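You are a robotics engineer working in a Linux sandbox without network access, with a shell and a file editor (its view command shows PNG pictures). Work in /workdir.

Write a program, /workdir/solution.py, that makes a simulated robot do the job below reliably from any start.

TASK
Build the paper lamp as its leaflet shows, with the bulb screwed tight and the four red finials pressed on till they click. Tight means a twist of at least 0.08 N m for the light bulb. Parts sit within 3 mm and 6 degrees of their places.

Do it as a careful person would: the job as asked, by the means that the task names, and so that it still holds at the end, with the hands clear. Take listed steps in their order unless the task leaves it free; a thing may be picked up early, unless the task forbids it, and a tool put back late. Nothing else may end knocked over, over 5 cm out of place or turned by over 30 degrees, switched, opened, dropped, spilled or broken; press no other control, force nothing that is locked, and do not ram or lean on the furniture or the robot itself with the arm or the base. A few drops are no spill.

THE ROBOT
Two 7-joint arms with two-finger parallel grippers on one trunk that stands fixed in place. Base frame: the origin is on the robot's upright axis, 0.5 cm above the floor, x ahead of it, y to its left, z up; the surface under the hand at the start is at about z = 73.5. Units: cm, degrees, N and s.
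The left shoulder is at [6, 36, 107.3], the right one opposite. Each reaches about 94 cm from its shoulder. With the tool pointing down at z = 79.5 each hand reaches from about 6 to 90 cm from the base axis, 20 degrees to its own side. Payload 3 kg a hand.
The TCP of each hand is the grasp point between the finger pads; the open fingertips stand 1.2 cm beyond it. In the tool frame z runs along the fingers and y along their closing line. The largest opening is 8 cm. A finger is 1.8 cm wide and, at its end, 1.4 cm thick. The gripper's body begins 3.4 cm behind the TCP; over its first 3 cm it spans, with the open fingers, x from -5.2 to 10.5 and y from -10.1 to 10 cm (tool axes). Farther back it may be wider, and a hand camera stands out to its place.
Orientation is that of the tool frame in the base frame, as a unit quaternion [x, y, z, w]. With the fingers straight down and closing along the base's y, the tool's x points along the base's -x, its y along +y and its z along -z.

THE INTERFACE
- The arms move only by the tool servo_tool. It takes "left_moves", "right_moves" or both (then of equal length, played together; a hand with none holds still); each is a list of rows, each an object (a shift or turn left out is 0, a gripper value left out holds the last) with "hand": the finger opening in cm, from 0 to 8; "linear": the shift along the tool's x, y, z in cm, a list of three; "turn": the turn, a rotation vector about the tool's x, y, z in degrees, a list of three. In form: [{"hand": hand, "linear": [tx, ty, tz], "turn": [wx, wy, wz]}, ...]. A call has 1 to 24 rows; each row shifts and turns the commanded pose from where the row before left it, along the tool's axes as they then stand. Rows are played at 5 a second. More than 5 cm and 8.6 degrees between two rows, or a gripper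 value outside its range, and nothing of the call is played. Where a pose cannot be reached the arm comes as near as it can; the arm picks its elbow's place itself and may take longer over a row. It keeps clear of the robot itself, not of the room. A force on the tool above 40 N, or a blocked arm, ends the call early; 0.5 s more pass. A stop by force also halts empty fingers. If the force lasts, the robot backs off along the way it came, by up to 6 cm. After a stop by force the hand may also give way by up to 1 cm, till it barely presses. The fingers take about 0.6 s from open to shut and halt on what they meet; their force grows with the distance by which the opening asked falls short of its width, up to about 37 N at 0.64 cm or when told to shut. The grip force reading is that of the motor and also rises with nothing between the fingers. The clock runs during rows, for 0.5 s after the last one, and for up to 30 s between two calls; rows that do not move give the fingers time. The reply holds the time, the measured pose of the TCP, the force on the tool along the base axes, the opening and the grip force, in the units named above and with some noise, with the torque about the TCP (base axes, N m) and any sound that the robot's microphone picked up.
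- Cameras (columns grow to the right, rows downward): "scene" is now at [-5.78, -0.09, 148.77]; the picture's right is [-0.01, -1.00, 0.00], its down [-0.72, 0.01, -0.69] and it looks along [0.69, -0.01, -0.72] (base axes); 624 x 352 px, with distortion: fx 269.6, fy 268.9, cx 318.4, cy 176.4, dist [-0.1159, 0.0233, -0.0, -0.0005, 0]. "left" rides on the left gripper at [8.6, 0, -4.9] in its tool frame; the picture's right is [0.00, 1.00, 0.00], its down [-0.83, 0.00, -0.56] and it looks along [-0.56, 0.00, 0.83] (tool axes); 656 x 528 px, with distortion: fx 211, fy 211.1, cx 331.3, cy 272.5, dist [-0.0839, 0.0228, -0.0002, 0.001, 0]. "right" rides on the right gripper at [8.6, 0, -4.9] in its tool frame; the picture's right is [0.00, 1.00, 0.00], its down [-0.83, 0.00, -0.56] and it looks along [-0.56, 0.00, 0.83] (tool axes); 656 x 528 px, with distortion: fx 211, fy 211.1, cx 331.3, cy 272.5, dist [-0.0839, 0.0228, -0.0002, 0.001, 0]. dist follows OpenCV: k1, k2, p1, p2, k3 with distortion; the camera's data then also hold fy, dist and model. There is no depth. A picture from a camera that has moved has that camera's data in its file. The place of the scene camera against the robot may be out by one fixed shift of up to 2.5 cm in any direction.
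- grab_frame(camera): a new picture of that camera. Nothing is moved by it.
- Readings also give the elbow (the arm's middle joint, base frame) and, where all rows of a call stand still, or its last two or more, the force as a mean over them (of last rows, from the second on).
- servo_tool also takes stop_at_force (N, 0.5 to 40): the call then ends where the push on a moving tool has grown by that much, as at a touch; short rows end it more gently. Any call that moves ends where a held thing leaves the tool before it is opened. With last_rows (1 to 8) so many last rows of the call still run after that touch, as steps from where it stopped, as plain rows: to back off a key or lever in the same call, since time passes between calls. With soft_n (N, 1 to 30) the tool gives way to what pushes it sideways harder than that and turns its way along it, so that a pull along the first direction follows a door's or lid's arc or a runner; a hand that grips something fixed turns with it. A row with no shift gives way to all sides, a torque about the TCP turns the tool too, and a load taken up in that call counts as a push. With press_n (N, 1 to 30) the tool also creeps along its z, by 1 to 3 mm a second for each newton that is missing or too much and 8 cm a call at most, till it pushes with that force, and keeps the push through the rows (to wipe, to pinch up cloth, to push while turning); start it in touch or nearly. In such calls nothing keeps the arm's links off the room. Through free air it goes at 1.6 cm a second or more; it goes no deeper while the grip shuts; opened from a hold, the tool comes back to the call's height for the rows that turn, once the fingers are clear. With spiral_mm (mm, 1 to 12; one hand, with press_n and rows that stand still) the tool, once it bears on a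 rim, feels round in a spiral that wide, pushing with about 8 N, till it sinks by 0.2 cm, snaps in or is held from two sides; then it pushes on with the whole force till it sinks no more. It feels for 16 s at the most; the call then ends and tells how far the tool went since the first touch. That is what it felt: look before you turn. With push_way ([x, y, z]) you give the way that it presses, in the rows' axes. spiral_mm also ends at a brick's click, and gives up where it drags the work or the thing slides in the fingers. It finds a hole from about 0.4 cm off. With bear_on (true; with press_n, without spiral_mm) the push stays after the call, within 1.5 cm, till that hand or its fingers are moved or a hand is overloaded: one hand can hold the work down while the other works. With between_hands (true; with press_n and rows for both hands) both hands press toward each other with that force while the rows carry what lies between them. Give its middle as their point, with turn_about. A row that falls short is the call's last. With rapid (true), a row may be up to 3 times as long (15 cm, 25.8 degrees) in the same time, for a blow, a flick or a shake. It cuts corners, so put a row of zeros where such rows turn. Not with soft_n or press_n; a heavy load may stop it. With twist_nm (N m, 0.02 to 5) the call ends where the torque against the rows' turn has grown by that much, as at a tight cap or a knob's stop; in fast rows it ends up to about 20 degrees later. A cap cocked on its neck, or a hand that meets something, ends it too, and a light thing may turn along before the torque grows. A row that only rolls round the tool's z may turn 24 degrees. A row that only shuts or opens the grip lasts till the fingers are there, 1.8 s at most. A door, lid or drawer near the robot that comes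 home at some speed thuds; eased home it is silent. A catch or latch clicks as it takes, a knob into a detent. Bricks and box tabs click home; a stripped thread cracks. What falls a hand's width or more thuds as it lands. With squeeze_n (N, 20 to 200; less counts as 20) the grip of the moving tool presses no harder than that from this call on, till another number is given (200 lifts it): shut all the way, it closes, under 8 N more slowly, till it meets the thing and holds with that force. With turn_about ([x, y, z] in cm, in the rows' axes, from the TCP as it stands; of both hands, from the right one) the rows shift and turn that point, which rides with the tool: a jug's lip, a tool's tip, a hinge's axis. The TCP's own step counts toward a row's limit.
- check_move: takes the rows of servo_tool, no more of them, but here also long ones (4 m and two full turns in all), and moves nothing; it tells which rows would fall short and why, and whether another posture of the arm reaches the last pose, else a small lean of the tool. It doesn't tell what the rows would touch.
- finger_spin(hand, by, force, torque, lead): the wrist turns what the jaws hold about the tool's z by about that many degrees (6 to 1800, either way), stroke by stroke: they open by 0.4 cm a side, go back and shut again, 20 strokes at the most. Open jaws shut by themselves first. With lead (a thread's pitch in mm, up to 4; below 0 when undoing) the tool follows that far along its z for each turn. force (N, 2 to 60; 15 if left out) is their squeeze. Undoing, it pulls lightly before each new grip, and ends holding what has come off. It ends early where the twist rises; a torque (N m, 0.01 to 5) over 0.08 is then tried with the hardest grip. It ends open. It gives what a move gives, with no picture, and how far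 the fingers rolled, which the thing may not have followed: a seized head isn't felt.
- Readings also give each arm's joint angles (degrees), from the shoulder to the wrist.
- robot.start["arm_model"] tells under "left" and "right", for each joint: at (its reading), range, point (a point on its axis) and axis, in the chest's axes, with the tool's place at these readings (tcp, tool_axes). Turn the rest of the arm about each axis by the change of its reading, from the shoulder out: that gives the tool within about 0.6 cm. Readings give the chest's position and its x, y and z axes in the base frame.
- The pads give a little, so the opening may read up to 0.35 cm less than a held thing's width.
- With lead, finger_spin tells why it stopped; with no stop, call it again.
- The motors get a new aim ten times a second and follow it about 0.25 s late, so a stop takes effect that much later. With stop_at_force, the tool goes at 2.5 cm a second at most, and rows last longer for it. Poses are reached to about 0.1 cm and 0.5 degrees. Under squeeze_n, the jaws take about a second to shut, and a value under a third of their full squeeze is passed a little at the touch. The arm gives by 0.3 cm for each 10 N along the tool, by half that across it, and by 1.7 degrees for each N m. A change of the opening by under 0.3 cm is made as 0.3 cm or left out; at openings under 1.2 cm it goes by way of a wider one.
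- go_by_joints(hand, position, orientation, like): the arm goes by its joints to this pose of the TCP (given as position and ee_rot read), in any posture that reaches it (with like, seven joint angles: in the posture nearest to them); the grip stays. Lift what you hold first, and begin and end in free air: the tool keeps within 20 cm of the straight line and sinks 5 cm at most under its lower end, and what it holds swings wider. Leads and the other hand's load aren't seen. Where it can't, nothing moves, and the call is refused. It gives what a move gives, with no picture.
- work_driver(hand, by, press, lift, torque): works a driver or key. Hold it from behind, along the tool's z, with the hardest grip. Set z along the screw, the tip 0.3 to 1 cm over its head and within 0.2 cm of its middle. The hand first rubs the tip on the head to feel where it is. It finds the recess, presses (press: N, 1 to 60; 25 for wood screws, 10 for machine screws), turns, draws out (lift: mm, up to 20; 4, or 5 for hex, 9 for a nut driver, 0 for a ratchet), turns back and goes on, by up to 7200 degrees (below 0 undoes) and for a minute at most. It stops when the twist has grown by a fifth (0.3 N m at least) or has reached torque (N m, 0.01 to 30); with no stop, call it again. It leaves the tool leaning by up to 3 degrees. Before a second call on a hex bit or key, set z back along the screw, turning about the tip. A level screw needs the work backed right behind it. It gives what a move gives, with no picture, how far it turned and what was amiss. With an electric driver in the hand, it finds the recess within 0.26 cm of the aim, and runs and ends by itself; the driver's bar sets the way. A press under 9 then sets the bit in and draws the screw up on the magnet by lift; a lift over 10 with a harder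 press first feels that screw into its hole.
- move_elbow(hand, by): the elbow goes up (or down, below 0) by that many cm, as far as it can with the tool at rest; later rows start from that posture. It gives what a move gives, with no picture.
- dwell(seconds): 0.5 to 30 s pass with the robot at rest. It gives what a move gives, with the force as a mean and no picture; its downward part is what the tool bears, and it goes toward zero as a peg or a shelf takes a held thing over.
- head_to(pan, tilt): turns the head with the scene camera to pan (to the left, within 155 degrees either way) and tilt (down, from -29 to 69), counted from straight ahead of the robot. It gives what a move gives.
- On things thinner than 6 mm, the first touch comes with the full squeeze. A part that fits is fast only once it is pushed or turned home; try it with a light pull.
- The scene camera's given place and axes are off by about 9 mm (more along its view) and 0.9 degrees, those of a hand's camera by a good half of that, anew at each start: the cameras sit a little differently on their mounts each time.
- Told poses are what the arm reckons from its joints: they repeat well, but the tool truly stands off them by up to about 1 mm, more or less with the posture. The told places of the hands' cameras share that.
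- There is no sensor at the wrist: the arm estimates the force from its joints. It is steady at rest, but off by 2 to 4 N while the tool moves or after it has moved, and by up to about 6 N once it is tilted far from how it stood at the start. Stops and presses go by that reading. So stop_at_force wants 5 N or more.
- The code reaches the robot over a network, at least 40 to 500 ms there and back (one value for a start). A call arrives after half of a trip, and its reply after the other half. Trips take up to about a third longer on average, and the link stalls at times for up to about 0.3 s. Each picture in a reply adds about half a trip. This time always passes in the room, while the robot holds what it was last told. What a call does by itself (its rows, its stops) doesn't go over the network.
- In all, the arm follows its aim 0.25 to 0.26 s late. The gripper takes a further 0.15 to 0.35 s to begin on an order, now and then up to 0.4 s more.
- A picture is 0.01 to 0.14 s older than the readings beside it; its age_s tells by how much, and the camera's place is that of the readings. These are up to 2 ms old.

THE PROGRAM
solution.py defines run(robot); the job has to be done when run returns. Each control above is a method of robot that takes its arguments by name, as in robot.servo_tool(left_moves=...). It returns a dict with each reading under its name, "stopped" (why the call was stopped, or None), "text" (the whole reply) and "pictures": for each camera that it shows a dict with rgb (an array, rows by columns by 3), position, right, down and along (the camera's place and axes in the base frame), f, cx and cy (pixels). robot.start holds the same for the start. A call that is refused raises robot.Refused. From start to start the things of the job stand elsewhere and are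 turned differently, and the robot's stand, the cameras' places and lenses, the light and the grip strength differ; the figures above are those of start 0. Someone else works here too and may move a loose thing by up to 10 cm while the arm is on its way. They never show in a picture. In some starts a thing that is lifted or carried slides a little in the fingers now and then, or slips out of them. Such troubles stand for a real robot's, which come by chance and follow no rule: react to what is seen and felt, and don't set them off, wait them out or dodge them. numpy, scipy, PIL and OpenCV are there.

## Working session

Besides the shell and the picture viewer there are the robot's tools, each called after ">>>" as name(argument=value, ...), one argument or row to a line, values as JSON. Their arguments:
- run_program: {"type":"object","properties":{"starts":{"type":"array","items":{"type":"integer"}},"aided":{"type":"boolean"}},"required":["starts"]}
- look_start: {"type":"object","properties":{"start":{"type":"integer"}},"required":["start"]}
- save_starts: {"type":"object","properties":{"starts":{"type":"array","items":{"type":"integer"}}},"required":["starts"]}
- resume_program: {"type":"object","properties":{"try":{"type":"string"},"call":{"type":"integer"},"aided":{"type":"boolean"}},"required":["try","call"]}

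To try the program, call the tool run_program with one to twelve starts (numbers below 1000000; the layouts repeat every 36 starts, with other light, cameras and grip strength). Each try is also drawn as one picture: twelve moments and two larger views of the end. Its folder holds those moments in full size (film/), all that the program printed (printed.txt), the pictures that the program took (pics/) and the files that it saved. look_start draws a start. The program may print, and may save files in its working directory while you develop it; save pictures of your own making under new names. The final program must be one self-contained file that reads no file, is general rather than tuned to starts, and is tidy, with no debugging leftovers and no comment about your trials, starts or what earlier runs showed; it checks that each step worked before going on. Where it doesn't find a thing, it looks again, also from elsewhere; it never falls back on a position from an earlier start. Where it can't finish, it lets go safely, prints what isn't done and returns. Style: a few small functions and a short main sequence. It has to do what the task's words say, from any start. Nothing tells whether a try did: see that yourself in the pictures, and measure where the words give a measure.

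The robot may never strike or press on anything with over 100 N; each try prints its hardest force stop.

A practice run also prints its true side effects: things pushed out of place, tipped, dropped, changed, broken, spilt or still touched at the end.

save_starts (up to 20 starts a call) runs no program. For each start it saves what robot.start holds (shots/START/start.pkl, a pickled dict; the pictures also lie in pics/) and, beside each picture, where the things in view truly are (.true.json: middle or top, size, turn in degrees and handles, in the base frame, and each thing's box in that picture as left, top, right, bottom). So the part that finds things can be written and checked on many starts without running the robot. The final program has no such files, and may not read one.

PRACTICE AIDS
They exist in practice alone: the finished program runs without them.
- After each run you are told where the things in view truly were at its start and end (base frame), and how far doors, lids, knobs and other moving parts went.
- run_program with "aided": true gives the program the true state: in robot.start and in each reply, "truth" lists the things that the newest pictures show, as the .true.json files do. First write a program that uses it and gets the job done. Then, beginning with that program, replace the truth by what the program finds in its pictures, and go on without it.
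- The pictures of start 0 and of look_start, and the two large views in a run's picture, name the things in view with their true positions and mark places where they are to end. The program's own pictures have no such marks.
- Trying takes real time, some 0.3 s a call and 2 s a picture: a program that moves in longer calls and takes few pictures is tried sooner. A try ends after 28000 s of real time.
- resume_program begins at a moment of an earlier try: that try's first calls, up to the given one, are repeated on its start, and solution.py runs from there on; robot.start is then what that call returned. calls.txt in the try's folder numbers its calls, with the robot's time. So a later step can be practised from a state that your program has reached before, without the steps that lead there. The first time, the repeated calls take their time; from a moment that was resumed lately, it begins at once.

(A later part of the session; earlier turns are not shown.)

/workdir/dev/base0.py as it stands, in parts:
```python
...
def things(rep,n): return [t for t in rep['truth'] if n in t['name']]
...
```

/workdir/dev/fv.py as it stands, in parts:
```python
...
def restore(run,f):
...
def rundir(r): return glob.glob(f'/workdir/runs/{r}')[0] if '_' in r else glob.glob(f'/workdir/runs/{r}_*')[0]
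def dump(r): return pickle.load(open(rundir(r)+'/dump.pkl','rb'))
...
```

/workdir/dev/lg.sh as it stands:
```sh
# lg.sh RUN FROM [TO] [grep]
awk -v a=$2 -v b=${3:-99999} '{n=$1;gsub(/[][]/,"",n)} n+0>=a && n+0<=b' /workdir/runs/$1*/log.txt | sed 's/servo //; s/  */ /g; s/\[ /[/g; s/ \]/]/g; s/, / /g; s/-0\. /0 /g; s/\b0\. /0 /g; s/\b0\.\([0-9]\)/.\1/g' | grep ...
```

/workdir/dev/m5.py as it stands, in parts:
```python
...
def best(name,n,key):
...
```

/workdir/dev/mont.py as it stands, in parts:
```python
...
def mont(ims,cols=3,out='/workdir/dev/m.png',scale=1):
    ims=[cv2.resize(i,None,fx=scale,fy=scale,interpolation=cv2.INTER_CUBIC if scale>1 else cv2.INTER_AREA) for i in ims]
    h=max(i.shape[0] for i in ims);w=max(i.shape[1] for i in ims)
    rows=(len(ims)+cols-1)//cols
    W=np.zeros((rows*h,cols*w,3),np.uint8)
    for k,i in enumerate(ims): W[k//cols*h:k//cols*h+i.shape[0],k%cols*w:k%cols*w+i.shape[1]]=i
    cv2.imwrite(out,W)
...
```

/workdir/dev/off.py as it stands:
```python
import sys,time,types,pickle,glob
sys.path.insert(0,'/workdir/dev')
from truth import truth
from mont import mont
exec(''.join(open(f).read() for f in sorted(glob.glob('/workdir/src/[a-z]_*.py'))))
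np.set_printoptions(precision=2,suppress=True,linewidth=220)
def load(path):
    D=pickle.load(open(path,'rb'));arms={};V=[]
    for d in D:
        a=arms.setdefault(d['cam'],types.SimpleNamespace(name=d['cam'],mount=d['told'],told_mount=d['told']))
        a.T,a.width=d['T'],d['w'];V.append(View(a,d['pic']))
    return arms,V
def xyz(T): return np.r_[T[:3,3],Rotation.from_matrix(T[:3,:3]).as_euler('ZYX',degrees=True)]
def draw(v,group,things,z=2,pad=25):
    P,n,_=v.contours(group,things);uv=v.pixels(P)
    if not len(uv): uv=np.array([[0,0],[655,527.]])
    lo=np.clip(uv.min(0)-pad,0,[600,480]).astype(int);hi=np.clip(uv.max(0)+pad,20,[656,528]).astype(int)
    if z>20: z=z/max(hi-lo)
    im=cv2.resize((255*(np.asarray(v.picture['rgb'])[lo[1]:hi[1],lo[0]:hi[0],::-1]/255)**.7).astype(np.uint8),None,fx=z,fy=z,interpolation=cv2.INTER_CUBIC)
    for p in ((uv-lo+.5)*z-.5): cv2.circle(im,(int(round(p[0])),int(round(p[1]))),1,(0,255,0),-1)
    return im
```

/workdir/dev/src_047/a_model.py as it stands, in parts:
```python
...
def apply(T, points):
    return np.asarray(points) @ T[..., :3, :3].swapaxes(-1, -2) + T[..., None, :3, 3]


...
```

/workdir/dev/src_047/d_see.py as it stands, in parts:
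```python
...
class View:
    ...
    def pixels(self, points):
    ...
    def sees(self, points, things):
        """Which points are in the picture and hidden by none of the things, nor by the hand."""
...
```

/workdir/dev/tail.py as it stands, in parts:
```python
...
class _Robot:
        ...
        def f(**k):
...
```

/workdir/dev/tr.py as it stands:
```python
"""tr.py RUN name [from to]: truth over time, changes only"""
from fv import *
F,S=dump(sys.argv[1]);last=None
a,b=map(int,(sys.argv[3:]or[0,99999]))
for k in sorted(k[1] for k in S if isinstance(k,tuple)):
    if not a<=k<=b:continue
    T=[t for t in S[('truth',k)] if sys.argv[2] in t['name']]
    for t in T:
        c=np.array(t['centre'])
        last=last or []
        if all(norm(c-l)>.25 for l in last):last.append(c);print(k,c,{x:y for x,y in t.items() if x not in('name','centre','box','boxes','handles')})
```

>>> run_program(
  starts=[204,206,211,212,213,214,215,216,217,218,219,220],
  aided=true,
)

```text
start 204: the program ran to its end; ended at 1396 s after 718 calls; force stops 0; side effects: none; picture: runs/047_start204/film.png
truly, at the start (base frame, cm): lamp plinth middle [75.3, -11.4, 77.8], turned -91.0 degrees; grooved post middle [83.5, 21.4, 84.7], turned -91.0 degrees; grooved post middle [83.4, 15.2, 84.7], turned -1.0 degrees; grooved post middle [83.3, 9.0, 84.7], turned -1.0 degrees; grooved post middle [83.1, 2.8, 84.7], turned -91.0 degrees; paper panel middle [77.0, -28.2, 82.6], turned 179.0 degrees; paper panel middle [76.8, -33.8, 82.6], turned 179.0 degrees; paper panel middle [76.7, -39.4, 82.6], turned 179.0 degrees; paper panel middle [76.6, -45.0, 82.6], turned 179.0 degrees; top frame middle [65.2, 21.5, 75.8], turned 13.0 degrees; light bulb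 middle [55.0, -7.6, 76.4], turned 119.0 degrees; red finial middle [59.8, -3.6, 76.4], turned -54.0 degrees; red finial middle [67.5, -27.4, 76.4], turned -7.0 degrees; red finial middle [74.8, -22.9, 76.4], turned 78.0 degrees; blue work board middle [71.3, -11.3, 75.5], turned -91.0 degrees
truly, at the end (base frame, cm): lamp plinth middle [75.3, -11.4, 77.8], turned -91.0 degrees; grooved post middle [68.9, -17.5, 86.4], turned -2.0 degrees; grooved post middle [69.2, -5.1, 86.4], turned -93.0 degrees; grooved post middle [81.3, -17.8, 86.4], turned 89.0 degrees; grooved post middle [81.6, -5.4, 86.4], turned 179.0 degrees; paper panel middle [81.4, -11.6, 85.9], turned -91.0 degrees; paper panel middle [75.4, -5.3, 85.9], turned 178.0 degrees; paper panel middle [75.1, -17.6, 85.9], turned 179.0 degrees; paper panel middle [69.0, -11.3, 85.9], turned -91.0 degrees; top frame middle [75.2, -11.5, 94.1], turned 89.0 degrees; light bulb middle [75.3, -11.4, 82.1], turned -98.0 degrees; red finial middle [81.6, -5.4, 96.1], turned 36.0 degrees; red finial middle [81.3, -17.8, 96.1], turned -97.0 degrees; red finial middle [68.9, -17.5, 96.1], turned 175.0 degrees; red finial middle [69.2, -5.1, 96.1], turned 18.0 degrees; folded yellow t-shirt middle [71.1, -73.2, 77.3], turned -90.0 degrees
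The lamp is built.
END calls 718 clock 1396 cpu 125

start 206: the program ran to its end; ended at 861 s after 517 calls; force stops 0; side effects: none; picture: runs/047_start206/film.png
truly, at the start (base frame, cm): lamp plinth middle [53.0, -1.5, 78.0], turned 89.0 degrees; grooved post middle [68.2, 33.1, 84.9], turned -90.0 degrees; grooved post middle [68.2, 26.9, 84.9], turned 0.0 degrees; grooved post middle [68.2, 20.7, 84.9], turned 0.0 degrees; grooved post middle [68.2, 14.5, 84.9], turned -90.0 degrees; paper panel middle [62.7, -16.7, 82.8], turned 180.0 degrees; paper panel middle [62.7, -22.3, 82.8], turned 180.0 degrees; paper panel middle [62.7, -27.9, 82.8], turned 180.0 degrees; paper panel middle [62.7, -33.5, 82.8], turned 180.0 degrees; top frame middle [45.2, 33.7, 76.0], turned -172.0 degrees; light bulb middle [72.6, 32.0, 76.8], turned -75.0 degrees; red finial middle [51.7, -28.1, 76.6], turned -96.0 degrees; red finial middle [53.0, -32.9, 76.6], turned 156.0 degrees; red finial middle [68.3, -8.4, 76.6], turned 161.0 degrees; red finial middle [49.9, -40.2, 75.7], turned -30.0 degrees; blue work board middle [56.7, 0.1, 75.7], turned -90.0 degrees
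truly, at the end (base frame, cm): lamp plinth middle [52.9, -1.5, 78.0], turned 89.0 degrees; grooved post middle [46.6, -7.5, 86.6], turned -2.0 degrees; grooved post middle [46.9, 4.8, 86.6], turned -91.0 degrees; grooved post middle [59.0, -7.9, 86.6], turned 89.0 degrees; grooved post middle [59.3, 4.5, 86.6], turned 179.0 degrees; paper panel middle [59.1, -1.7, 86.1], turned -91.0 degrees; paper panel middle [52.8, -7.7, 86.1], turned 178.0 degrees; paper panel middle [46.8, -1.3, 86.1], turned -91.0 degrees; top frame middle [52.9, -1.5, 94.3], turned -2.0 degrees; light bulb middle [52.9, -1.5, 82.3], turned -134.0 degrees; red finial middle [59.0, -7.9, 96.3], turned -127.0 degrees; red finial middle [46.9, 4.8, 96.3], turned -116.0 degrees; red finial middle [59.3, 4.5, 96.3], turned 159.0 degrees; red finial middle [46.6, -7.5, 96.3], turned -1.0 degrees; folded yellow t-shirt middle [57.8, -61.8, 77.5], turned -89.0 degrees; folded yellow t-shirt middle [58.1, -61.4, 75.4], turned -91.0 degrees
The lamp is built.
END calls 517 clock 861 cpu 82

start 211: the program ran to its end; ended at 1205 s after 661 calls; force stops 0; side effects: none; picture: runs/047_start211/film.png
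truly, at the start (base frame, cm): lamp plinth middle [60.6, -21.2, 77.4], turned -104.0 degrees; grooved post middle [75.8, 9.0, 84.3], turned -104.0 degrees; grooved post middle [74.3, 3.0, 84.3], turned -14.0 degrees; grooved post middle [72.9, -3.0, 84.3], turned -14.0 degrees; grooved post middle [71.4, -9.0, 84.3], turned -104.0 degrees; paper panel middle [58.6, -38.0, 82.2], turned 166.0 degrees; paper panel middle [57.2, -43.4, 82.2], turned 166.0 degrees; paper panel middle [55.9, -48.9, 82.2], turned 166.0 degrees; paper panel middle [54.6, -54.3, 82.2], turned 166.0 degrees; top frame middle [59.3, 9.4, 75.5], turned -92.0 degrees; light bulb middle [42.5, -16.3, 76.3], turned 138.0 degrees; red finial middle [45.1, -51.4, 76.0], turned -157.0 degrees; red finial middle [57.0, -32.5, 76.0], turned -118.0 degrees; red finial middle [39.1, -32.3, 76.0], turned 143.0 degrees; red finial middle [34.5, -47.6, 76.0], turned -176.0 degrees; folded yellow t-shirt middle [43.0, -80.6, 76.9], turned -103.0 degrees
truly, at the end (base frame, cm): lamp plinth middle [60.7, -21.3, 77.4], turned -104.0 degrees; grooved post middle [53.1, -25.7, 86.0], turned -15.0 degrees; grooved post middle [65.2, -28.8, 86.0], turned 76.0 degrees; grooved post middle [56.2, -13.7, 86.0], turned -104.0 degrees; grooved post middle [68.2, -16.8, 86.0], turned 166.0 degrees; paper panel middle [66.8, -22.7, 85.5], turned -104.0 degrees; paper panel middle [59.2, -27.3, 85.5], turned 165.0 degrees; paper panel middle [54.6, -19.7, 85.5], turned -104.0 degrees; top frame middle [60.7, -21.3, 93.8], turned 166.0 degrees; light bulb middle [60.7, -21.3, 81.7], turned -70.0 degrees; red finial middle [56.2, -13.7, 95.9], turned -68.0 degrees; red finial middle [68.2, -16.8, 95.7], turned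 -117.0 degrees; red finial middle [65.2, -28.8, 95.7], turned 53.0 degrees; red finial middle [53.2, -25.7, 95.7], turned 128.0 degrees; folded yellow t-shirt middle [43.0, -80.6, 76.9], turned -103.0 degrees; folded yellow t-shirt middle [43.4, -80.3, 74.9], turned -105.0 degrees
The lamp is built.
END calls 661 clock 1204 cpu 111

start 212: the program ran to its end; ended at 986 s after 558 calls; force stops 0; side effects: none; picture: runs/047_start212/film.png
truly, at the start (base frame, cm): lamp plinth middle [63.4, 5.1, 78.4], turned -96.0 degrees; grooved post middle [74.0, 37.2, 85.3], turned -96.0 degrees; grooved post middle [73.4, 31.0, 85.3], turned -6.0 degrees; grooved post middle [72.8, 24.8, 85.3], turned -6.0 degrees; grooved post middle [72.2, 18.7, 85.3], turned -96.0 degrees; paper panel middle [63.7, -11.8, 83.2], turned 174.0 degrees; paper panel middle [63.2, -17.4, 83.2], turned 174.0 degrees; paper panel middle [62.6, -23.0, 83.2], turned 174.0 degrees; paper panel middle [62.1, -28.5, 83.2], turned 174.0 degrees; top frame middle [57.5, 37.3, 76.4], turned -123.0 degrees; light bulb middle [44.2, 4.8, 77.2], turned 13.0 degrees; red finial middle [43.9, 0.8, 77.0], turned -13.0 degrees; red finial middle [46.6, -29.6, 77.0], turned -151.0 degrees; red finial middle [43.9, -14.9, 77.0], turned -63.0 degrees; red finial middle [42.2, -28.1, 77.0], turned 52.0 degrees; blue work board middle [59.4, 5.5, 76.1], turned -96.0 degrees
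truly, at the end (base frame, cm): lamp plinth middle [63.4, 5.0, 78.4], turned -96.0 degrees; grooved post middle [56.6, -0.5, 87.0], turned -6.0 degrees; grooved post middle [57.9, 11.8, 87.0], turned -96.0 degrees; grooved post middle [68.9, -1.8, 87.0], turned 84.0 degrees; grooved post middle [70.2, 10.5, 87.0], turned 174.0 degrees; paper panel middle [69.5, 4.4, 86.5], turned 83.0 degrees; paper panel middle [64.1, 11.1, 86.5], turned 174.0 degrees; paper panel middle [62.7, -1.1, 86.5], turned -5.0 degrees; paper panel middle [57.3, 5.7, 86.5], turned -96.0 degrees; top frame middle [63.4, 5.0, 94.7], turned -6.0 degrees; red finial middle [70.2, 10.5, 96.7], turned -14.0 degrees; red finial middle [57.9, 11.8, 96.7], turned 1.0 degrees; red finial middle [68.9, -1.8, 96.7], turned 87.0 degrees; red finial middle [56.6, -0.5, 96.7], turned 82.0 degrees; folded yellow t-shirt middle [54.5, -56.2, 77.9], turned -94.0 degrees; folded yellow t-shirt middle [54.8, -55.9, 75.8], turned -97.0 degrees
The lamp is built.
END calls 558 clock 986 cpu 90

start 213: the program ran to its end; ended at 977 s after 548 calls; force stops 0; side effects: none; picture: runs/047_start213/film.png
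truly, at the start (base frame, cm): lamp plinth middle [60.5, -19.7, 77.1], turned -19.0 degrees; grooved post middle [74.7, 8.4, 84.0], turned -104.0 degrees; grooved post middle [73.2, 2.4, 84.0], turned -14.0 degrees; grooved post middle [71.7, -3.6, 84.0], turned -14.0 degrees; grooved post middle [70.2, -9.6, 84.0], turned -104.0 degrees; paper panel middle [57.5, -38.3, 81.9], turned 166.0 degrees; paper panel middle [56.2, -43.7, 81.9], turned 166.0 degrees; paper panel middle [54.8, -49.2, 81.9], turned 166.0 degrees; paper panel middle [53.5, -54.6, 81.9], turned 166.0 degrees; top frame middle [57.6, 7.6, 75.2], turned 2.0 degrees; light bulb middle [45.5, -15.0, 75.9], turned -52.0 degrees; red finial middle [49.5, -60.6, 74.8], turned -158.0 degrees; red finial middle [43.9, -45.1, 75.7], turned 87.0 degrees; red finial middle [39.1, -19.6, 75.7], turned -24.0 degrees; red finial middle [48.3, -33.8, 75.7], turned -165.0 degrees; blue work board middle [55.6, -20.8, 74.8], turned -104.0 degrees
truly, at the end (base frame, cm): lamp plinth middle [60.5, -19.6, 77.1], turned -19.0 degrees; grooved post middle [52.6, -23.5, 85.7], turned -20.0 degrees; grooved post middle [64.4, -27.5, 85.7], turned 71.0 degrees; grooved post middle [56.6, -11.7, 85.7], turned -110.0 degrees; grooved post middle [68.3, -15.7, 85.7], turned 161.0 degrees; paper panel middle [66.3, -21.6, 85.2], turned -109.0 degrees; paper panel middle [58.5, -25.6, 85.2], turned 161.0 degrees; paper panel middle [54.6, -17.7, 85.2], turned -108.0 degrees; top frame middle [60.4, -19.6, 93.5], turned -109.0 degrees; light bulb middle [60.5, -19.6, 81.4], turned -141.0 degrees; red finial middle [52.6, -23.5, 95.4], turned 107.0 degrees; red finial middle [56.6, -11.7, 95.4], turned 172.0 degrees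; red finial middle [64.4, -27.5, 95.4], turned 91.0 degrees; red finial middle [68.3, -15.7, 95.4], turned -139.0 degrees; folded yellow t-shirt middle [41.9, -81.3, 76.6], turned -103.0 degrees; folded yellow t-shirt middle [42.3, -80.9, 74.6], turned -105.0 degrees
The lamp is built.
END calls 548 clock 977 cpu 84

start 214: the program ran to its end; ended at 1072 s after 556 calls; force stops 0; side effects: none; picture: runs/047_start214/film.png
truly, at the start (base frame, cm): lamp plinth middle [66.7, -6.1, 76.6], turned 174.0 degrees; grooved post middle [82.1, 25.0, 83.5], turned -90.0 degrees; grooved post middle [82.1, 18.8, 83.5], turned 0.0 degrees; grooved post middle [82.0, 12.6, 83.5], turned 0.0 degrees; grooved post middle [82.0, 6.4, 83.5], turned -90.0 degrees; paper panel middle [76.2, -24.7, 81.4], turned 180.0 degrees; paper panel middle [76.2, -30.3, 81.4], turned 180.0 degrees; paper panel middle [76.2, -35.9, 81.4], turned 180.0 degrees; paper panel middle [76.1, -41.5, 81.4], turned 180.0 degrees; top frame middle [68.7, 22.3, 74.6], turned 8.0 degrees; light bulb middle [58.0, 10.1, 75.4], turned 154.0 degrees; red finial middle [54.2, -25.9, 75.2], turned -122.0 degrees; red finial middle [54.3, -17.1, 75.2], turned 119.0 degrees; red finial middle [69.4, -47.6, 74.3], turned -49.0 degrees; blue work board middle [70.4, -7.9, 74.3], turned -90.0 degrees
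truly, at the end (base frame, cm): lamp plinth middle [66.6, -6.1, 76.6], turned 174.0 degrees; grooved post middle [59.9, -11.7, 85.2], turned -6.0 degrees; grooved post middle [61.1, 0.7, 85.2], turned -96.0 degrees; grooved post middle [72.2, -12.9, 85.2], turned 84.0 degrees; grooved post middle [73.4, -0.5, 85.2], turned 174.0 degrees; paper panel middle [72.8, -6.7, 84.7], turned 84.0 degrees; paper panel middle [66.1, -12.3, 84.7], turned 174.0 degrees; paper panel middle [60.5, -5.5, 84.7], turned -96.0 degrees; top frame middle [66.7, -6.1, 93.0], turned -95.0 degrees; light bulb middle [66.6, -6.1, 80.9], turned 73.0 degrees; red finial middle [72.2, -12.9, 94.9], turned 23.0 degrees; red finial middle [73.4, -0.5, 94.9], turned 55.0 degrees; red finial middle [59.9, -11.7, 94.9], turned -24.0 degrees; red finial middle [61.1, 0.7, 95.0], turned -81.0 degrees; folded yellow t-shirt middle [71.0, -69.8, 76.1], turned -89.0 degrees; folded yellow t-shirt middle [71.3, -69.4, 74.0], turned -92.0 degrees
The lamp is built.
END calls 556 clock 1072 cpu 95

start 215: the program ran to its end; ended at 1127 s after 568 calls; force stops 0; side effects: none; picture: runs/047_start215/film.png
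truly, at the start (base frame, cm): lamp plinth middle [66.8, -0.6, 78.1], turned -93.0 degrees; grooved post middle [75.9, 32.0, 85.0], turned -93.0 degrees; grooved post middle [75.6, 25.8, 85.0], turned -3.0 degrees; grooved post middle [75.3, 19.6, 85.0], turned -3.0 degrees; grooved post middle [75.0, 13.4, 85.0], turned -93.0 degrees; paper panel middle [67.9, -17.4, 82.9], turned 177.0 degrees; paper panel middle [67.7, -23.0, 82.9], turned 177.0 degrees; paper panel middle [67.4, -28.6, 82.9], turned 177.0 degrees; paper panel middle [67.1, -34.2, 82.9], turned 177.0 degrees; top frame middle [58.8, 37.5, 76.1], turned 134.0 degrees; light bulb middle [50.5, 15.4, 76.9], turned 99.0 degrees; red finial middle [67.4, -37.3, 76.7], turned -150.0 degrees; red finial middle [56.5, -24.6, 76.7], turned -118.0 degrees; red finial middle [51.8, 7.5, 76.7], turned -7.0 degrees; red finial middle [48.0, -11.3, 76.7], turned -134.0 degrees; blue work board middle [62.8, -0.4, 75.8], turned -93.0 degrees
truly, at the end (base frame, cm): lamp plinth middle [66.7, -0.5, 78.1], turned -93.0 degrees; grooved post middle [60.1, -6.4, 86.7], turned -3.0 degrees; grooved post middle [60.8, 6.0, 86.7], turned -93.0 degrees; grooved post middle [72.5, -7.0, 86.7], turned 86.0 degrees; grooved post middle [73.2, 5.4, 86.7], turned 177.0 degrees; paper panel middle [72.9, -0.8, 86.2], turned -93.0 degrees; paper panel middle [67.0, 5.6, 86.2], turned 177.0 degrees; paper panel middle [66.4, -6.6, 86.2], turned -3.0 degrees; paper panel middle [60.5, -0.2, 86.2], turned -93.0 degrees; top frame middle [66.7, -0.5, 94.4], turned 177.0 degrees; red finial middle [60.2, -6.4, 96.4], turned -120.0 degrees; red finial middle [60.8, 6.0, 96.4], turned -28.0 degrees; red finial middle [73.2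, 5.3, 96.4], turned 23.0 degrees; red finial middle [72.5, -6.9, 96.5], turned 136.0 degrees; folded yellow t-shirt middle [61.1, -63.8, 77.6], turned -92.0 degrees; folded yellow t-shirt middle [61.4, -63.4, 75.5], turned -94.0 degrees
The lamp is built.
END calls 568 clock 1127 cpu 98

start 216: the program ran to its end; ended at 1046 s after 567 calls; force stops 0; side effects: none; picture: runs/047_start216/film.png
truly, at the start (base frame, cm): lamp plinth middle [64.8, 0.0, 76.8], turned -159.0 degrees; grooved post middle [78.5, 37.3, 83.7], turned -82.0 degrees; grooved post middle [79.4, 31.2, 83.7], turned 8.0 degrees; grooved post middle [80.3, 25.1, 83.7], turned 8.0 degrees; grooved post middle [81.2, 18.9, 83.7], turned -82.0 degrees; paper panel middle [80.2, -12.7, 81.6], turned -172.0 degrees; paper panel middle [81.0, -18.2, 81.6], turned -172.0 degrees; paper panel middle [81.8, -23.8, 81.6], turned -172.0 degrees; paper panel middle [82.6, -29.3, 81.6], turned -172.0 degrees; top frame middle [63.2, 39.7, 74.8], turned -44.0 degrees; light bulb middle [70.4, 24.2, 75.6], turned 82.0 degrees; red finial middle [72.1, 18.1, 75.4], turned 120.0 degrees; red finial middle [61.1, -16.3, 75.4], turned -156.0 degrees; red finial middle [64.3, -34.2, 75.4], turned 90.0 degrees; red finial middle [87.3, -12.9, 75.4], turned -81.0 degrees; blue work board middle [71.8, 3.0, 74.5], turned -82.0 degrees
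truly, at the end (base frame, cm): lamp plinth middle [64.8, 0.0, 76.8], turned -159.0 degrees; grooved post middle [56.8, 3.5, 85.4], turned -68.0 degrees; grooved post middle [61.3, -8.0, 85.4], turned 21.0 degrees; grooved post middle [68.3, 8.0, 85.4], turned -159.0 degrees; grooved post middle [72.8, -3.5, 85.4], turned 111.0 degrees; paper panel middle [70.6, 2.2, 84.9], turned -69.0 degrees; paper panel middle [67.1, -5.8, 84.9], turned -159.0 degrees; paper panel middle [62.6, 5.8, 84.9], turned -159.0 degrees; paper panel middle [59.1, -2.2, 84.9], turned -69.0 degrees; top frame middle [64.8, 0.0, 93.1], turned 111.0 degrees; red finial middle [68.3, 8.1, 95.2], turned 133.0 degrees; red finial middle [72.8, -3.5, 95.1], turned 127.0 degrees; red finial middle [56.8, 3.5, 95.1], turned 45.0 degrees; red finial middle [61.3, -8.0, 95.1], turned 138.0 degrees; folded yellow t-shirt middle [81.8, -58.1, 76.3], turned -81.0 degrees; folded yellow t-shirt middle [82.0, -57.6, 74.2], turned -83.0 degrees
The lamp is built.
END calls 567 clock 1046 cpu 80

start 217: the program ran to its end; ended at 1167 s after 580 calls; force stops 0; side effects: none; picture: runs/047_start217/film.png
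truly, at the start (base frame, cm): lamp plinth middle [69.8, 3.6, 77.3], turned -90.0 degrees; grooved post middle [77.4, 36.5, 84.2], turned -90.0 degrees; grooved post middle [77.4, 30.3, 84.2], turned 0.0 degrees; grooved post middle [77.4, 24.1, 84.2], turned 0.0 degrees; grooved post middle [77.3, 17.9, 84.2], turned -90.0 degrees; paper panel middle [71.7, -13.2, 82.1], turned 180.0 degrees; paper panel middle [71.7, -18.8, 82.1], turned 180.0 degrees; paper panel middle [71.6, -24.4, 82.1], turned 180.0 degrees; paper panel middle [71.6, -30.0, 82.1], turned 180.0 degrees; top frame middle [56.4, 38.4, 75.3], turned -104.0 degrees; light bulb middle [54.4, 4.8, 76.1], turned -100.0 degrees; red finial middle [65.4, -33.1, 75.9], turned -62.0 degrees; red finial middle [52.3, -1.1, 75.9], turned -148.0 degrees; red finial middle [58.5, -17.1, 75.9], turned -54.0 degrees; blue work board middle [65.8, 3.6, 75.0], turned -90.0 degrees
truly, at the end (base frame, cm): lamp plinth middle [69.8, 3.6, 77.3], turned -90.0 degrees; grooved post middle [63.5, -2.6, 85.9], turned -1.0 degrees; grooved post middle [63.7, 9.8, 85.9], turned -90.0 degrees; grooved post middle [75.9, -2.7, 85.9], turned 90.0 degrees; grooved post middle [76.0, 9.7, 85.9], turned 180.0 degrees; paper panel middle [76.0, 3.5, 85.4], turned 89.0 degrees; paper panel middle [69.9, 9.8, 85.4], turned 179.0 degrees; paper panel middle [69.7, -2.6, 85.4], turned 179.0 degrees; paper panel middle [63.6, 3.7, 85.4], turned -91.0 degrees; top frame middle [69.8, 3.6, 93.6], turned 0.0 degrees; red finial middle [63.5, -2.6, 95.6], turned -124.0 degrees; red finial middle [76.0, 9.7, 95.6], turned -149.0 degrees; red finial middle [75.9, -2.7, 95.6], turned 155.0 degrees; red finial middle [63.7, 9.8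, 95.6], turned 74.0 degrees; folded yellow t-shirt middle [66.6, -58.3, 76.8], turned -89.0 degrees; folded yellow t-shirt middle [66.9, -57.9, 74.7], turned -92.0 degrees
The lamp is built.
END calls 580 clock 1167 cpu 87

start 218: the program ran to its end; ended at 956 s after 519 calls; force stops 0; side effects: none; picture: runs/047_start218/film.png
truly, at the start (base frame, cm): lamp plinth middle [60.6, -8.9, 77.3], turned -97.0 degrees; grooved post middle [71.9, 23.0, 84.2], turned -97.0 degrees; grooved post middle [71.2, 16.8, 84.2], turned -7.0 degrees; grooved post middle [70.5, 10.7, 84.2], turned -7.0 degrees; grooved post middle [69.8, 4.5, 84.2], turned -97.0 degrees; paper panel middle [60.7, -25.8, 82.1], turned 173.0 degrees; paper panel middle [60.0, -31.3, 82.1], turned 173.0 degrees; paper panel middle [59.4, -36.9, 82.1], turned 173.0 degrees; paper panel middle [58.7, -42.5, 82.1], turned 173.0 degrees; top frame middle [52.9, 25.7, 75.3], turned -2.0 degrees; light bulb middle [40.4, -8.2, 76.1], turned 28.0 degrees; red finial middle [42.9, -19.3, 75.9], turned 94.0 degrees; red finial middle [37.1, -33.2, 75.9], turned -43.0 degrees; red finial middle [48.2, -31.9, 75.9], turned 128.0 degrees; red finial middle [66.9, -38.2, 75.9], turned 73.0 degrees; blue work board middle [56.7, -8.4, 75.0], turned -97.0 degrees
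truly, at the end (base frame, cm): lamp plinth middle [60.6, -8.9, 77.3], turned -97.0 degrees; grooved post middle [53.7, -14.2, 85.9], turned -7.0 degrees; grooved post middle [55.2, -2.0, 85.9], turned -98.0 degrees; grooved post middle [67.5, -3.5, 85.9], turned 173.0 degrees; paper panel middle [66.7, -9.6, 85.4], turned -97.0 degrees; paper panel middle [61.4, -2.8, 85.4], turned 173.0 degrees; paper panel middle [59.9, -15.0, 85.4], turned 173.0 degrees; paper panel middle [54.5, -8.1, 85.4], turned -97.0 degrees; top frame middle [60.6, -8.9, 93.7], turned 83.0 degrees; red finial middle [67.5, -3.5, 95.6], turned 94.0 degrees; red finial middle [53.7, -14.2, 95.6], turned -133.0 degrees; red finial middle [66.0, -15.8, 95.6], turned 38.0 degrees; red finial middle [55.2, -2.0, 95.6], turned 13.0 degrees; folded yellow t-shirt middle [50.6, -70.0, 76.8], turned -95.0 degrees; folded yellow t-shirt middle [50.9, -69.7, 74.7], turned -98.0 degrees
The lamp is built.
END calls 519 clock 956 cpu 86

start 219: the program ran to its end; ended at 1164 s after 664 calls; force stops 0; side effects: none; picture: runs/047_start219/film.png
truly, at the start (base frame, cm): lamp plinth middle [70.9, 13.0, 77.8], turned -82.0 degrees; grooved post middle [73.7, 46.7, 84.7], turned -82.0 degrees; grooved post middle [74.6, 40.6, 84.7], turned 8.0 degrees; grooved post middle [75.5, 34.4, 84.7], turned 8.0 degrees; grooved post middle [76.3, 28.3, 84.7], turned -82.0 degrees; paper panel middle [75.3, -3.3, 82.6], turned -172.0 degrees; paper panel middle [76.1, -8.9, 82.6], turned -172.0 degrees; paper panel middle [76.9, -14.4, 82.6], turned -172.0 degrees; paper panel middle [77.6, -20.0, 82.6], turned -172.0 degrees; top frame middle [54.7, 42.9, 75.8], turned 55.0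 degrees; light bulb middle [55.4, 24.6, 76.6], turned 89.0 degrees; red finial middle [56.9, -27.2, 76.4], turned -41.0 degrees; red finial middle [61.7, -26.6, 76.4], turned -111.0 degrees; red finial middle [85.7, -14.0, 76.4], turned -108.0 degrees; red finial middle [53.2, 8.9, 76.4], turned 51.0 degrees; folded yellow t-shirt middle [76.8, -48.7, 77.3], turned -81.0 degrees
truly, at the end (base frame, cm): lamp plinth middle [71.0, 13.0, 77.8], turned -82.0 degrees; grooved post middle [64.0, 18.3, 86.4], turned -82.0 degrees; grooved post middle [65.7, 6.0, 86.4], turned 8.0 degrees; grooved post middle [76.2, 20.0, 86.4], turned -172.0 degrees; grooved post middle [78.0, 7.7, 86.4], turned 99.0 degrees; paper panel middle [77.1, 13.9, 85.9], turned 98.0 degrees; paper panel middle [71.9, 6.9, 85.9], turned -172.0 degrees; paper panel middle [70.2, 19.2, 85.9], turned 8.0 degrees; paper panel middle [64.9, 12.1, 85.9], turned -82.0 degrees; top frame middle [71.0, 13.0, 94.1], turned -172.0 degrees; red finial middle [64.0, 18.3, 96.1], turned 170.0 degrees; red finial middle [65.7, 6.0, 96.1], turned -81.0 degrees; red finial middle [76.2, 20.0, 96.1], turned -139.0 degrees; red finial middle [78.0, 7.7, 96.1], turned -157.0 degrees; folded yellow t-shirt middle [76.8, -48.7, 77.3], turned -81.0 degrees; folded yellow t-shirt middle [77.0, -48.3, 75.2], turned -83.0 degrees
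The lamp is built.
END calls 664 clock 1164 cpu 102

start 220: the program ran to its end; ended at 1156 s after 578 calls; force stops 0; side effects: none; picture: runs/047_start220/film.png
truly, at the start (base frame, cm): lamp plinth middle [61.1, 9.7, 76.7], turned -76.0 degrees; grooved post middle [60.5, 43.6, 83.6], turned -76.0 degrees; grooved post middle [62.0, 37.6, 83.6], turned 14.0 degrees; grooved post middle [63.4, 31.5, 83.6], turned 14.0 degrees; grooved post middle [64.9, 25.5, 83.6], turned -76.0 degrees; paper panel middle [67.0, -6.1, 81.5], turned -166.0 degrees; paper panel middle [68.3, -11.5, 81.5], turned -166.0 degrees; paper panel middle [69.7, -16.9, 81.5], turned -166.0 degrees; paper panel middle [71.0, -22.4, 81.5], turned -166.0 degrees; top frame middle [47.3, 41.8, 74.7], turned -175.0 degrees; light bulb middle [42.5, 0.0, 75.3], turned -171.0 degrees; red finial middle [56.4, -2.7, 75.3], turned -101.0 degrees; red finial middle [47.9, -19.3, 75.3], turned -84.0 degrees; red finial middle [48.9, 2.0, 75.3], turned -169.0 degrees; red finial middle [58.3, -11.2, 75.3], turned 78.0 degrees; blue work board middle [57.2, 8.8, 74.4], turned -76.0 degrees
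truly, at the end (base frame, cm): lamp plinth middle [61.1, 9.7, 76.7], turned -76.0 degrees; grooved post middle [53.5, 14.3, 85.3], turned -76.0 degrees; grooved post middle [56.5, 2.3, 85.3], turned 13.0 degrees; grooved post middle [65.6, 17.2, 85.3], turned -168.0 degrees; grooved post middle [68.5, 5.2, 85.3], turned 103.0 degrees; paper panel middle [67.1, 11.1, 84.8], turned 104.0 degrees; paper panel middle [62.6, 3.7, 84.8], turned 13.0 degrees; paper panel middle [59.6, 15.8, 84.8], turned -167.0 degrees; paper panel middle [55.0, 8.3, 84.8], turned -76.0 degrees; top frame middle [61.0, 9.7, 93.0], turned 104.0 degrees; red finial middle [65.6, 17.2, 95.0], turned -101.0 degrees; red finial middle [53.5, 14.3, 95.0], turned 37.0 degrees; red finial middle [68.6, 5.1, 95.1], turned 101.0 degrees; red finial middle [56.5, 2.3, 95.0], turned 108.0 degrees; folded yellow t-shirt middle [73.0, -51.1, 76.2], turned -75.0 degrees; folded yellow t-shirt middle [73.2, -50.6, 74.1], turned -78.0 degrees
Trying again: the fingers met something by the finial.
The lamp is built.
END calls 578 clock 1156 cpu 122
```

```bash
cd /workdir; python3 dev/ev.py 047 | sed -E 's/\[[0-9]+\]#[0-9]+[a-z]+H\.[0-9]+\([^)]*\) ?//g' | cut -c1-400; sh dev/lg.sh 047_start211 400 700 "=====|snap" | cut -c1-120; python3 dev/tr.py 047_start211 finial 500 710 | cut -c1-140 | tail -4
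```

```text
204: 
   [540] SEARCHED finial [ 5.11 -35.55 1.06] tilt0 err 0.3 true tilt 0 snap15 snap15 snap15 snap15
206: [73]#63pli.26 snap15 snap15 snap15 snap15
211: [141]row 3 (right): it sank and b { post@190l30/30x5 post@254l10/10x3 [467]#193pli.34 fram@443l0/0x2 snap15 fini@484r0/0x3 snap15 snap15 snap15
212: [82]row 3 (right): it sank and b { pane@306r2/0x3 snap15 snap15 snap15 snap15
213: [100]#67pli.32 [103]row 3 (left): it sank and be { snap15 snap15 snap15 snap15
214: snap15 snap15 snap15 snap15
215: pane@308r2/0x3 
   [411] SEARCHED finial [ 6.45 -36.74 1.18] tilt0 err 0.1 true tilt 0 snap15 snap snap15 snap15
216: [92]#66pli.23 snap15 snap15 snap15 snap15
217: post@148l10/10x3 snap15 snap15 snap15 snap15
218: snap15 snap15 snap15 snap15
219: [128]row 3 (right): it sank and b { snap15 snap15 snap15 snap15
220: snap15 snap15 
   [526] TROUBLE the fingers met something by the finial  snap15 snap15
[415] ===== pane@415r2/0 [6.08 -33.27 -.03] -> [-2.07 .18 3.17] grasp [0 0 14.1 0 0 0.]
[443] ===== fram@443l0/0 [-4.64 29.48 -.01] -> [4.03 .09 18.2] grasp [0 -6.2 1.4 0 0 0.]
[484] ===== fini@484r0/0 [-9.67 7. -0.] -> [10.3 6.03 19.88] grasp [.2 -.5 1.4 110. 0 0.]
[542] r t1012 24 15 [68.37 -16.65 98.15] F [-.3 -.3 .4] w .0 j3 -.1 row 11 (right): F as was ask {'heard': 'snap'} 
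[544] ===== fini@544r15/15 [-14.41 -15.86 .03] -> [10.17 -6.18 19.8] grasp [.2 .1 2.3 -160. -15. 0.]
[579] r t1074 24 15 [65.31 -28.65 98.17] F [-.8 -1.2 1.8] w .0 j3 -8.0 row 10 (right): F as was ask {'heard': 'snap'} 
[581] ===== fini@581r10/10 [-3.96 -32.89 .08] -> [-2.11 6.34 19.79] grasp [0 0 1.4 -10. 10. 0.]
[616] r t1132 24 15 [56.24 -13.59 98.29] F [-.8 .6 .9] w .0 j3 3.0 row 10 (right): F as was ask {'heard': 'snap'} 
[618] ===== fini@618r20/20 [-15.19 -31.76 .09] -> [-2.2 -6.08 19.79] grasp [0 0 1.4 170. -20. 0.]
[654] r t1190 24 15 [53.29 -25.65 98.19] F [1.5 -1.8 1.7] w .0 j3 12.8 row 10 (right): F as was ask {'heard': 'snap'} 
634 [ 50.2 -25.8  99.5] {'size': [2.2, 2.2, 2.5], 'yaw': 125.0, 'tilt': 0, 'foot_top_z': [98.3, 100.8]}
636 [ 56.1 -25.2  99.5] {'size': [2.2, 2.2, 2.5], 'yaw': 127.0, 'tilt': 1, 'foot_top_z': [98.2, 100.7]}
638 [ 53.1 -25.6  99.4] {'size': [2.2, 2.2, 2.5], 'yaw': 127.0, 'tilt': 1, 'foot_top_z': [98.2, 100.7]}
643 [ 53.2 -25.5  95.9] {'size': [2.2, 2.2, 2.5], 'yaw': 127.0, 'tilt': 0, 'foot_top_z': [94.6, 97.1]}
```

```bash
cd /workdir && ls runs/047_start213/film | tail -4; cd dev && cat > q.py <<'E'
from fv import *
ims=[]
for r in ('047_start206','047_start213'):
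    run=rundir(r);F,S=dump(r);f=[f for f in F if f['name']=='leaflet'][-1];T=f['T']
    V={v['pic']['id']:v for f in F for v in f['views']}
    g=np.dstack(np.meshgrid(np.linspace(21,-21,700),np.linspace(29.7,0,495)))[...,::-1];P=apply(T,np.dstack([g,0*g[...,0]]))
    w,t,VV=restore(run,dict(f,views=list(V.values())[:60]));best=np.zeros(P.shape[:2]);out=np.zeros(P.shape,np.uint8)
    for v in VV:
        px=np.float32(v.pixels(P));ok=((px>5)&(px<[650,330])).all(2)&(apply(inv(v.T),P)[...,2]>5)
        a,b=np.gradient(px,axis=0),np.gradient(px,axis=1);s=abs(a[...,0]*b[...,1]-a[...,1]*b[...,0])*ok
        s*=v.sees(P.reshape(-1,3),w.things[1:]).reshape(s.shape)
        m=s>best*1.3;out[m]=cv2.remap(np.ascontiguousarray(v.picture['rgb'][...,::-1]),px,None,cv2.INTER_CUBIC)[m];best[m]=s[m]
    ims.append(out)
mont(ims,2)
E
python3 q.py
```

```text
08_546s.png
09_673s.png
10_923s.png
11_977s.png
```

View /workdir/dev/m.png

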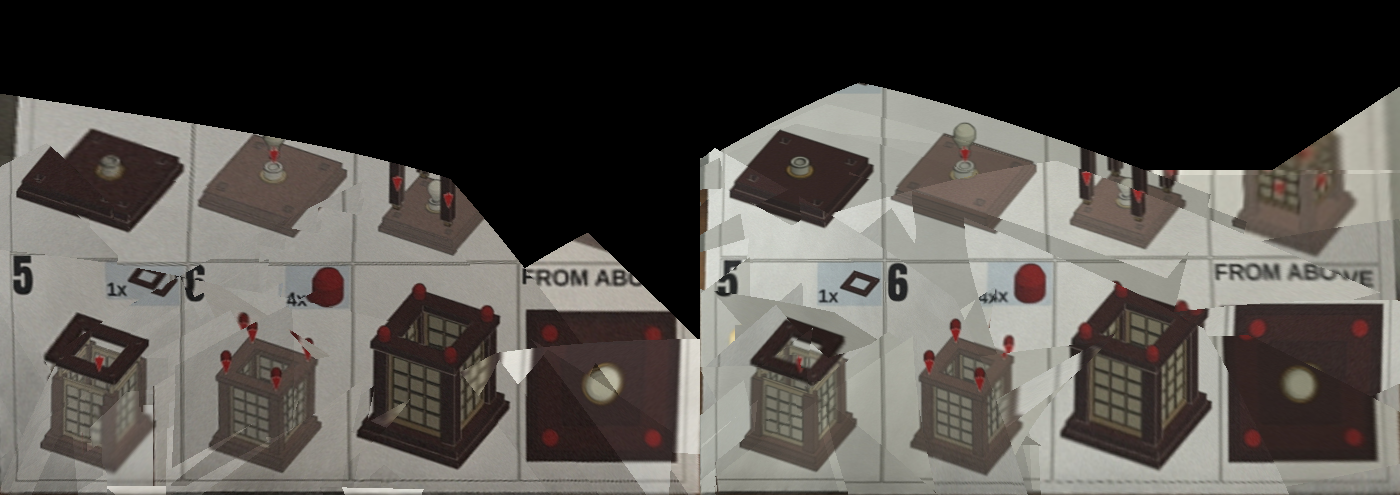

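View /workdir/runs/047_start213/film.png

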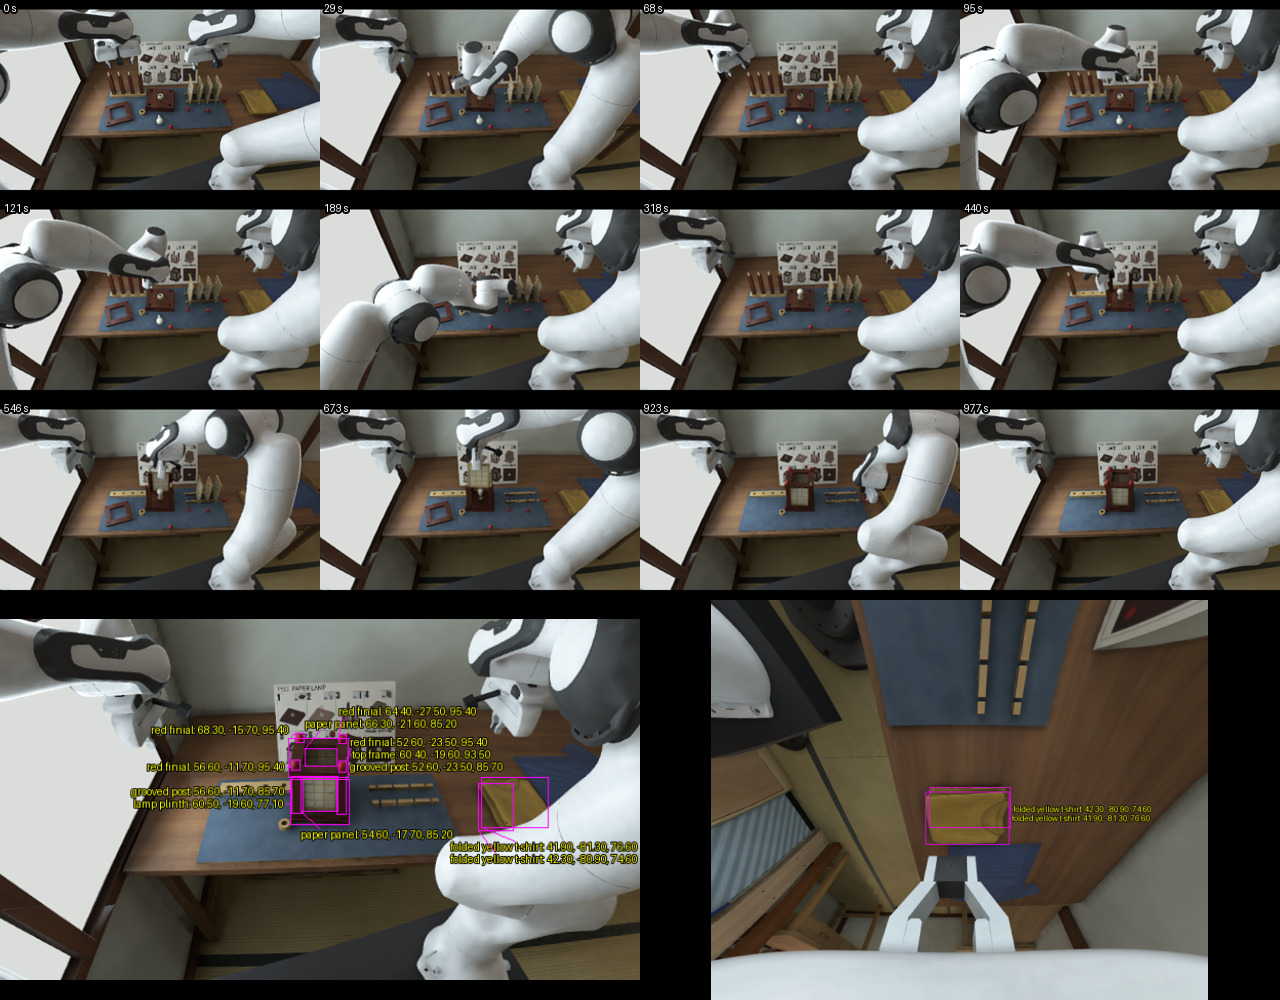

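```bash
cd /workdir && awk 'length>115{print FILENAME":"FNR": "$0}' src/*.py; cat dev/t_p.py dev/t_drop.py; python3 -m pyflakes --version; python3 -m pycodestyle --version
```

```text
src/a_model.py:115:         return np.array([0.4 * np.array(corner) + 0.6 * box.mean(0) for box in self.boxes for corner in product(*box.T)])
src/c_plan.py:142:         strain = np.maximum(arm.strain(relief.above(arm, T, tips, lift)), arm.strain(relief.above(arm, ready, tips)))
src/d_see.py:215:             cv2.fillConvexPoly(patterned, cv2.convexHull(np.int32(view.pixels(apply(thing.T, thing.shape.cloud(4))))), 1)
src/e_find.py:51:     for x, y in [(x, y)] + sorted(product((-8, 12), (-36, 0, 36)), key=lambda spot: np.hypot(spot[0] - x, spot[1] - y)):
src/e_find.py:53:         views += [overlook(world, arm, world.board.T @ pose(x, y, 18, yaw * arm.side)) for yaw in (-90, 0, 90, 180)]
_DROPS=dict(bulb=.6,post=.5,frame=.6,finial=.5)

# ---- practice harness: lets parts fall from the own fingers, to test the recovery
_D=dict(rng=None,due=False,count={},P=_DROPS)
_tr2=transfer
def transfer(world,st):
    if _D['rng'] is None:_D['rng']=np.random.default_rng(int(abs(world.plinth.T[:3,3].sum())*1e4))
    _D['due']=_D['rng'].random()<_D['P'].get(st.part.name,0) and not _D['count'].get(id(st.part));_D['world']=world
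    _tr2(world,st)
_go=go
def go(world,arm,goal):
    if not(arm.load and _D['due']):return _go(world,arm,goal)
    _D['due']=False;_D['count'][id(arm.load)]=1;P=route(world,arm,goal);k=_D['rng'].integers(1,len(P)+1)
    if k>2:follow(arm,P[:k-2])
    rows=[]
    for i,T in enumerate((P+P[-1:]*3)[max(k-2,0):k+2]):
        c=inv(arm.aim)@T;f=min(1,4.8/(norm(c[:3,3])+1e-6),8.3/(norm(turn_of(c))+1e-6));arm.aim=between(arm.aim,T,f)
        rows.append(dict(linear=(f*c[:3,3]).tolist(),turn=(f*turn_of(c)).tolist(),**(dict(hand=min(8,arm.opening+.7)) if i else {})))
    arm.robot.servo_tool(**{arm.name+'_moves':rows});_log('DROP',arm.load.name,world.on_board(arm.load.T));print('DROP',end=' ')
    arm.call('servo_tool',**{arm.name+'_moves':[dict(hand=0.)]})
_adv=advance
def advance(world,parts):
    try:_adv(world,parts)
    except Trouble as e:
        if ('no hand can take' in str(e) and world.mishaps>=4) or 'nowhere' in str(e):
            world.mishaps=0
            for t in world.things:
                if t.lost:t.lost=False;t.done=True;_log('GIVEUP',t.name);print('GIVEUP',end=' ')
        else:raise
_print=print
def print(*a,**k):
    if not str(a[0]).startswith('Trying'):_print(*a,**k)
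    else:_print('!',end=' ')
python3.13: No module named pyflakes
python3.13: No module named pycodestyle
```

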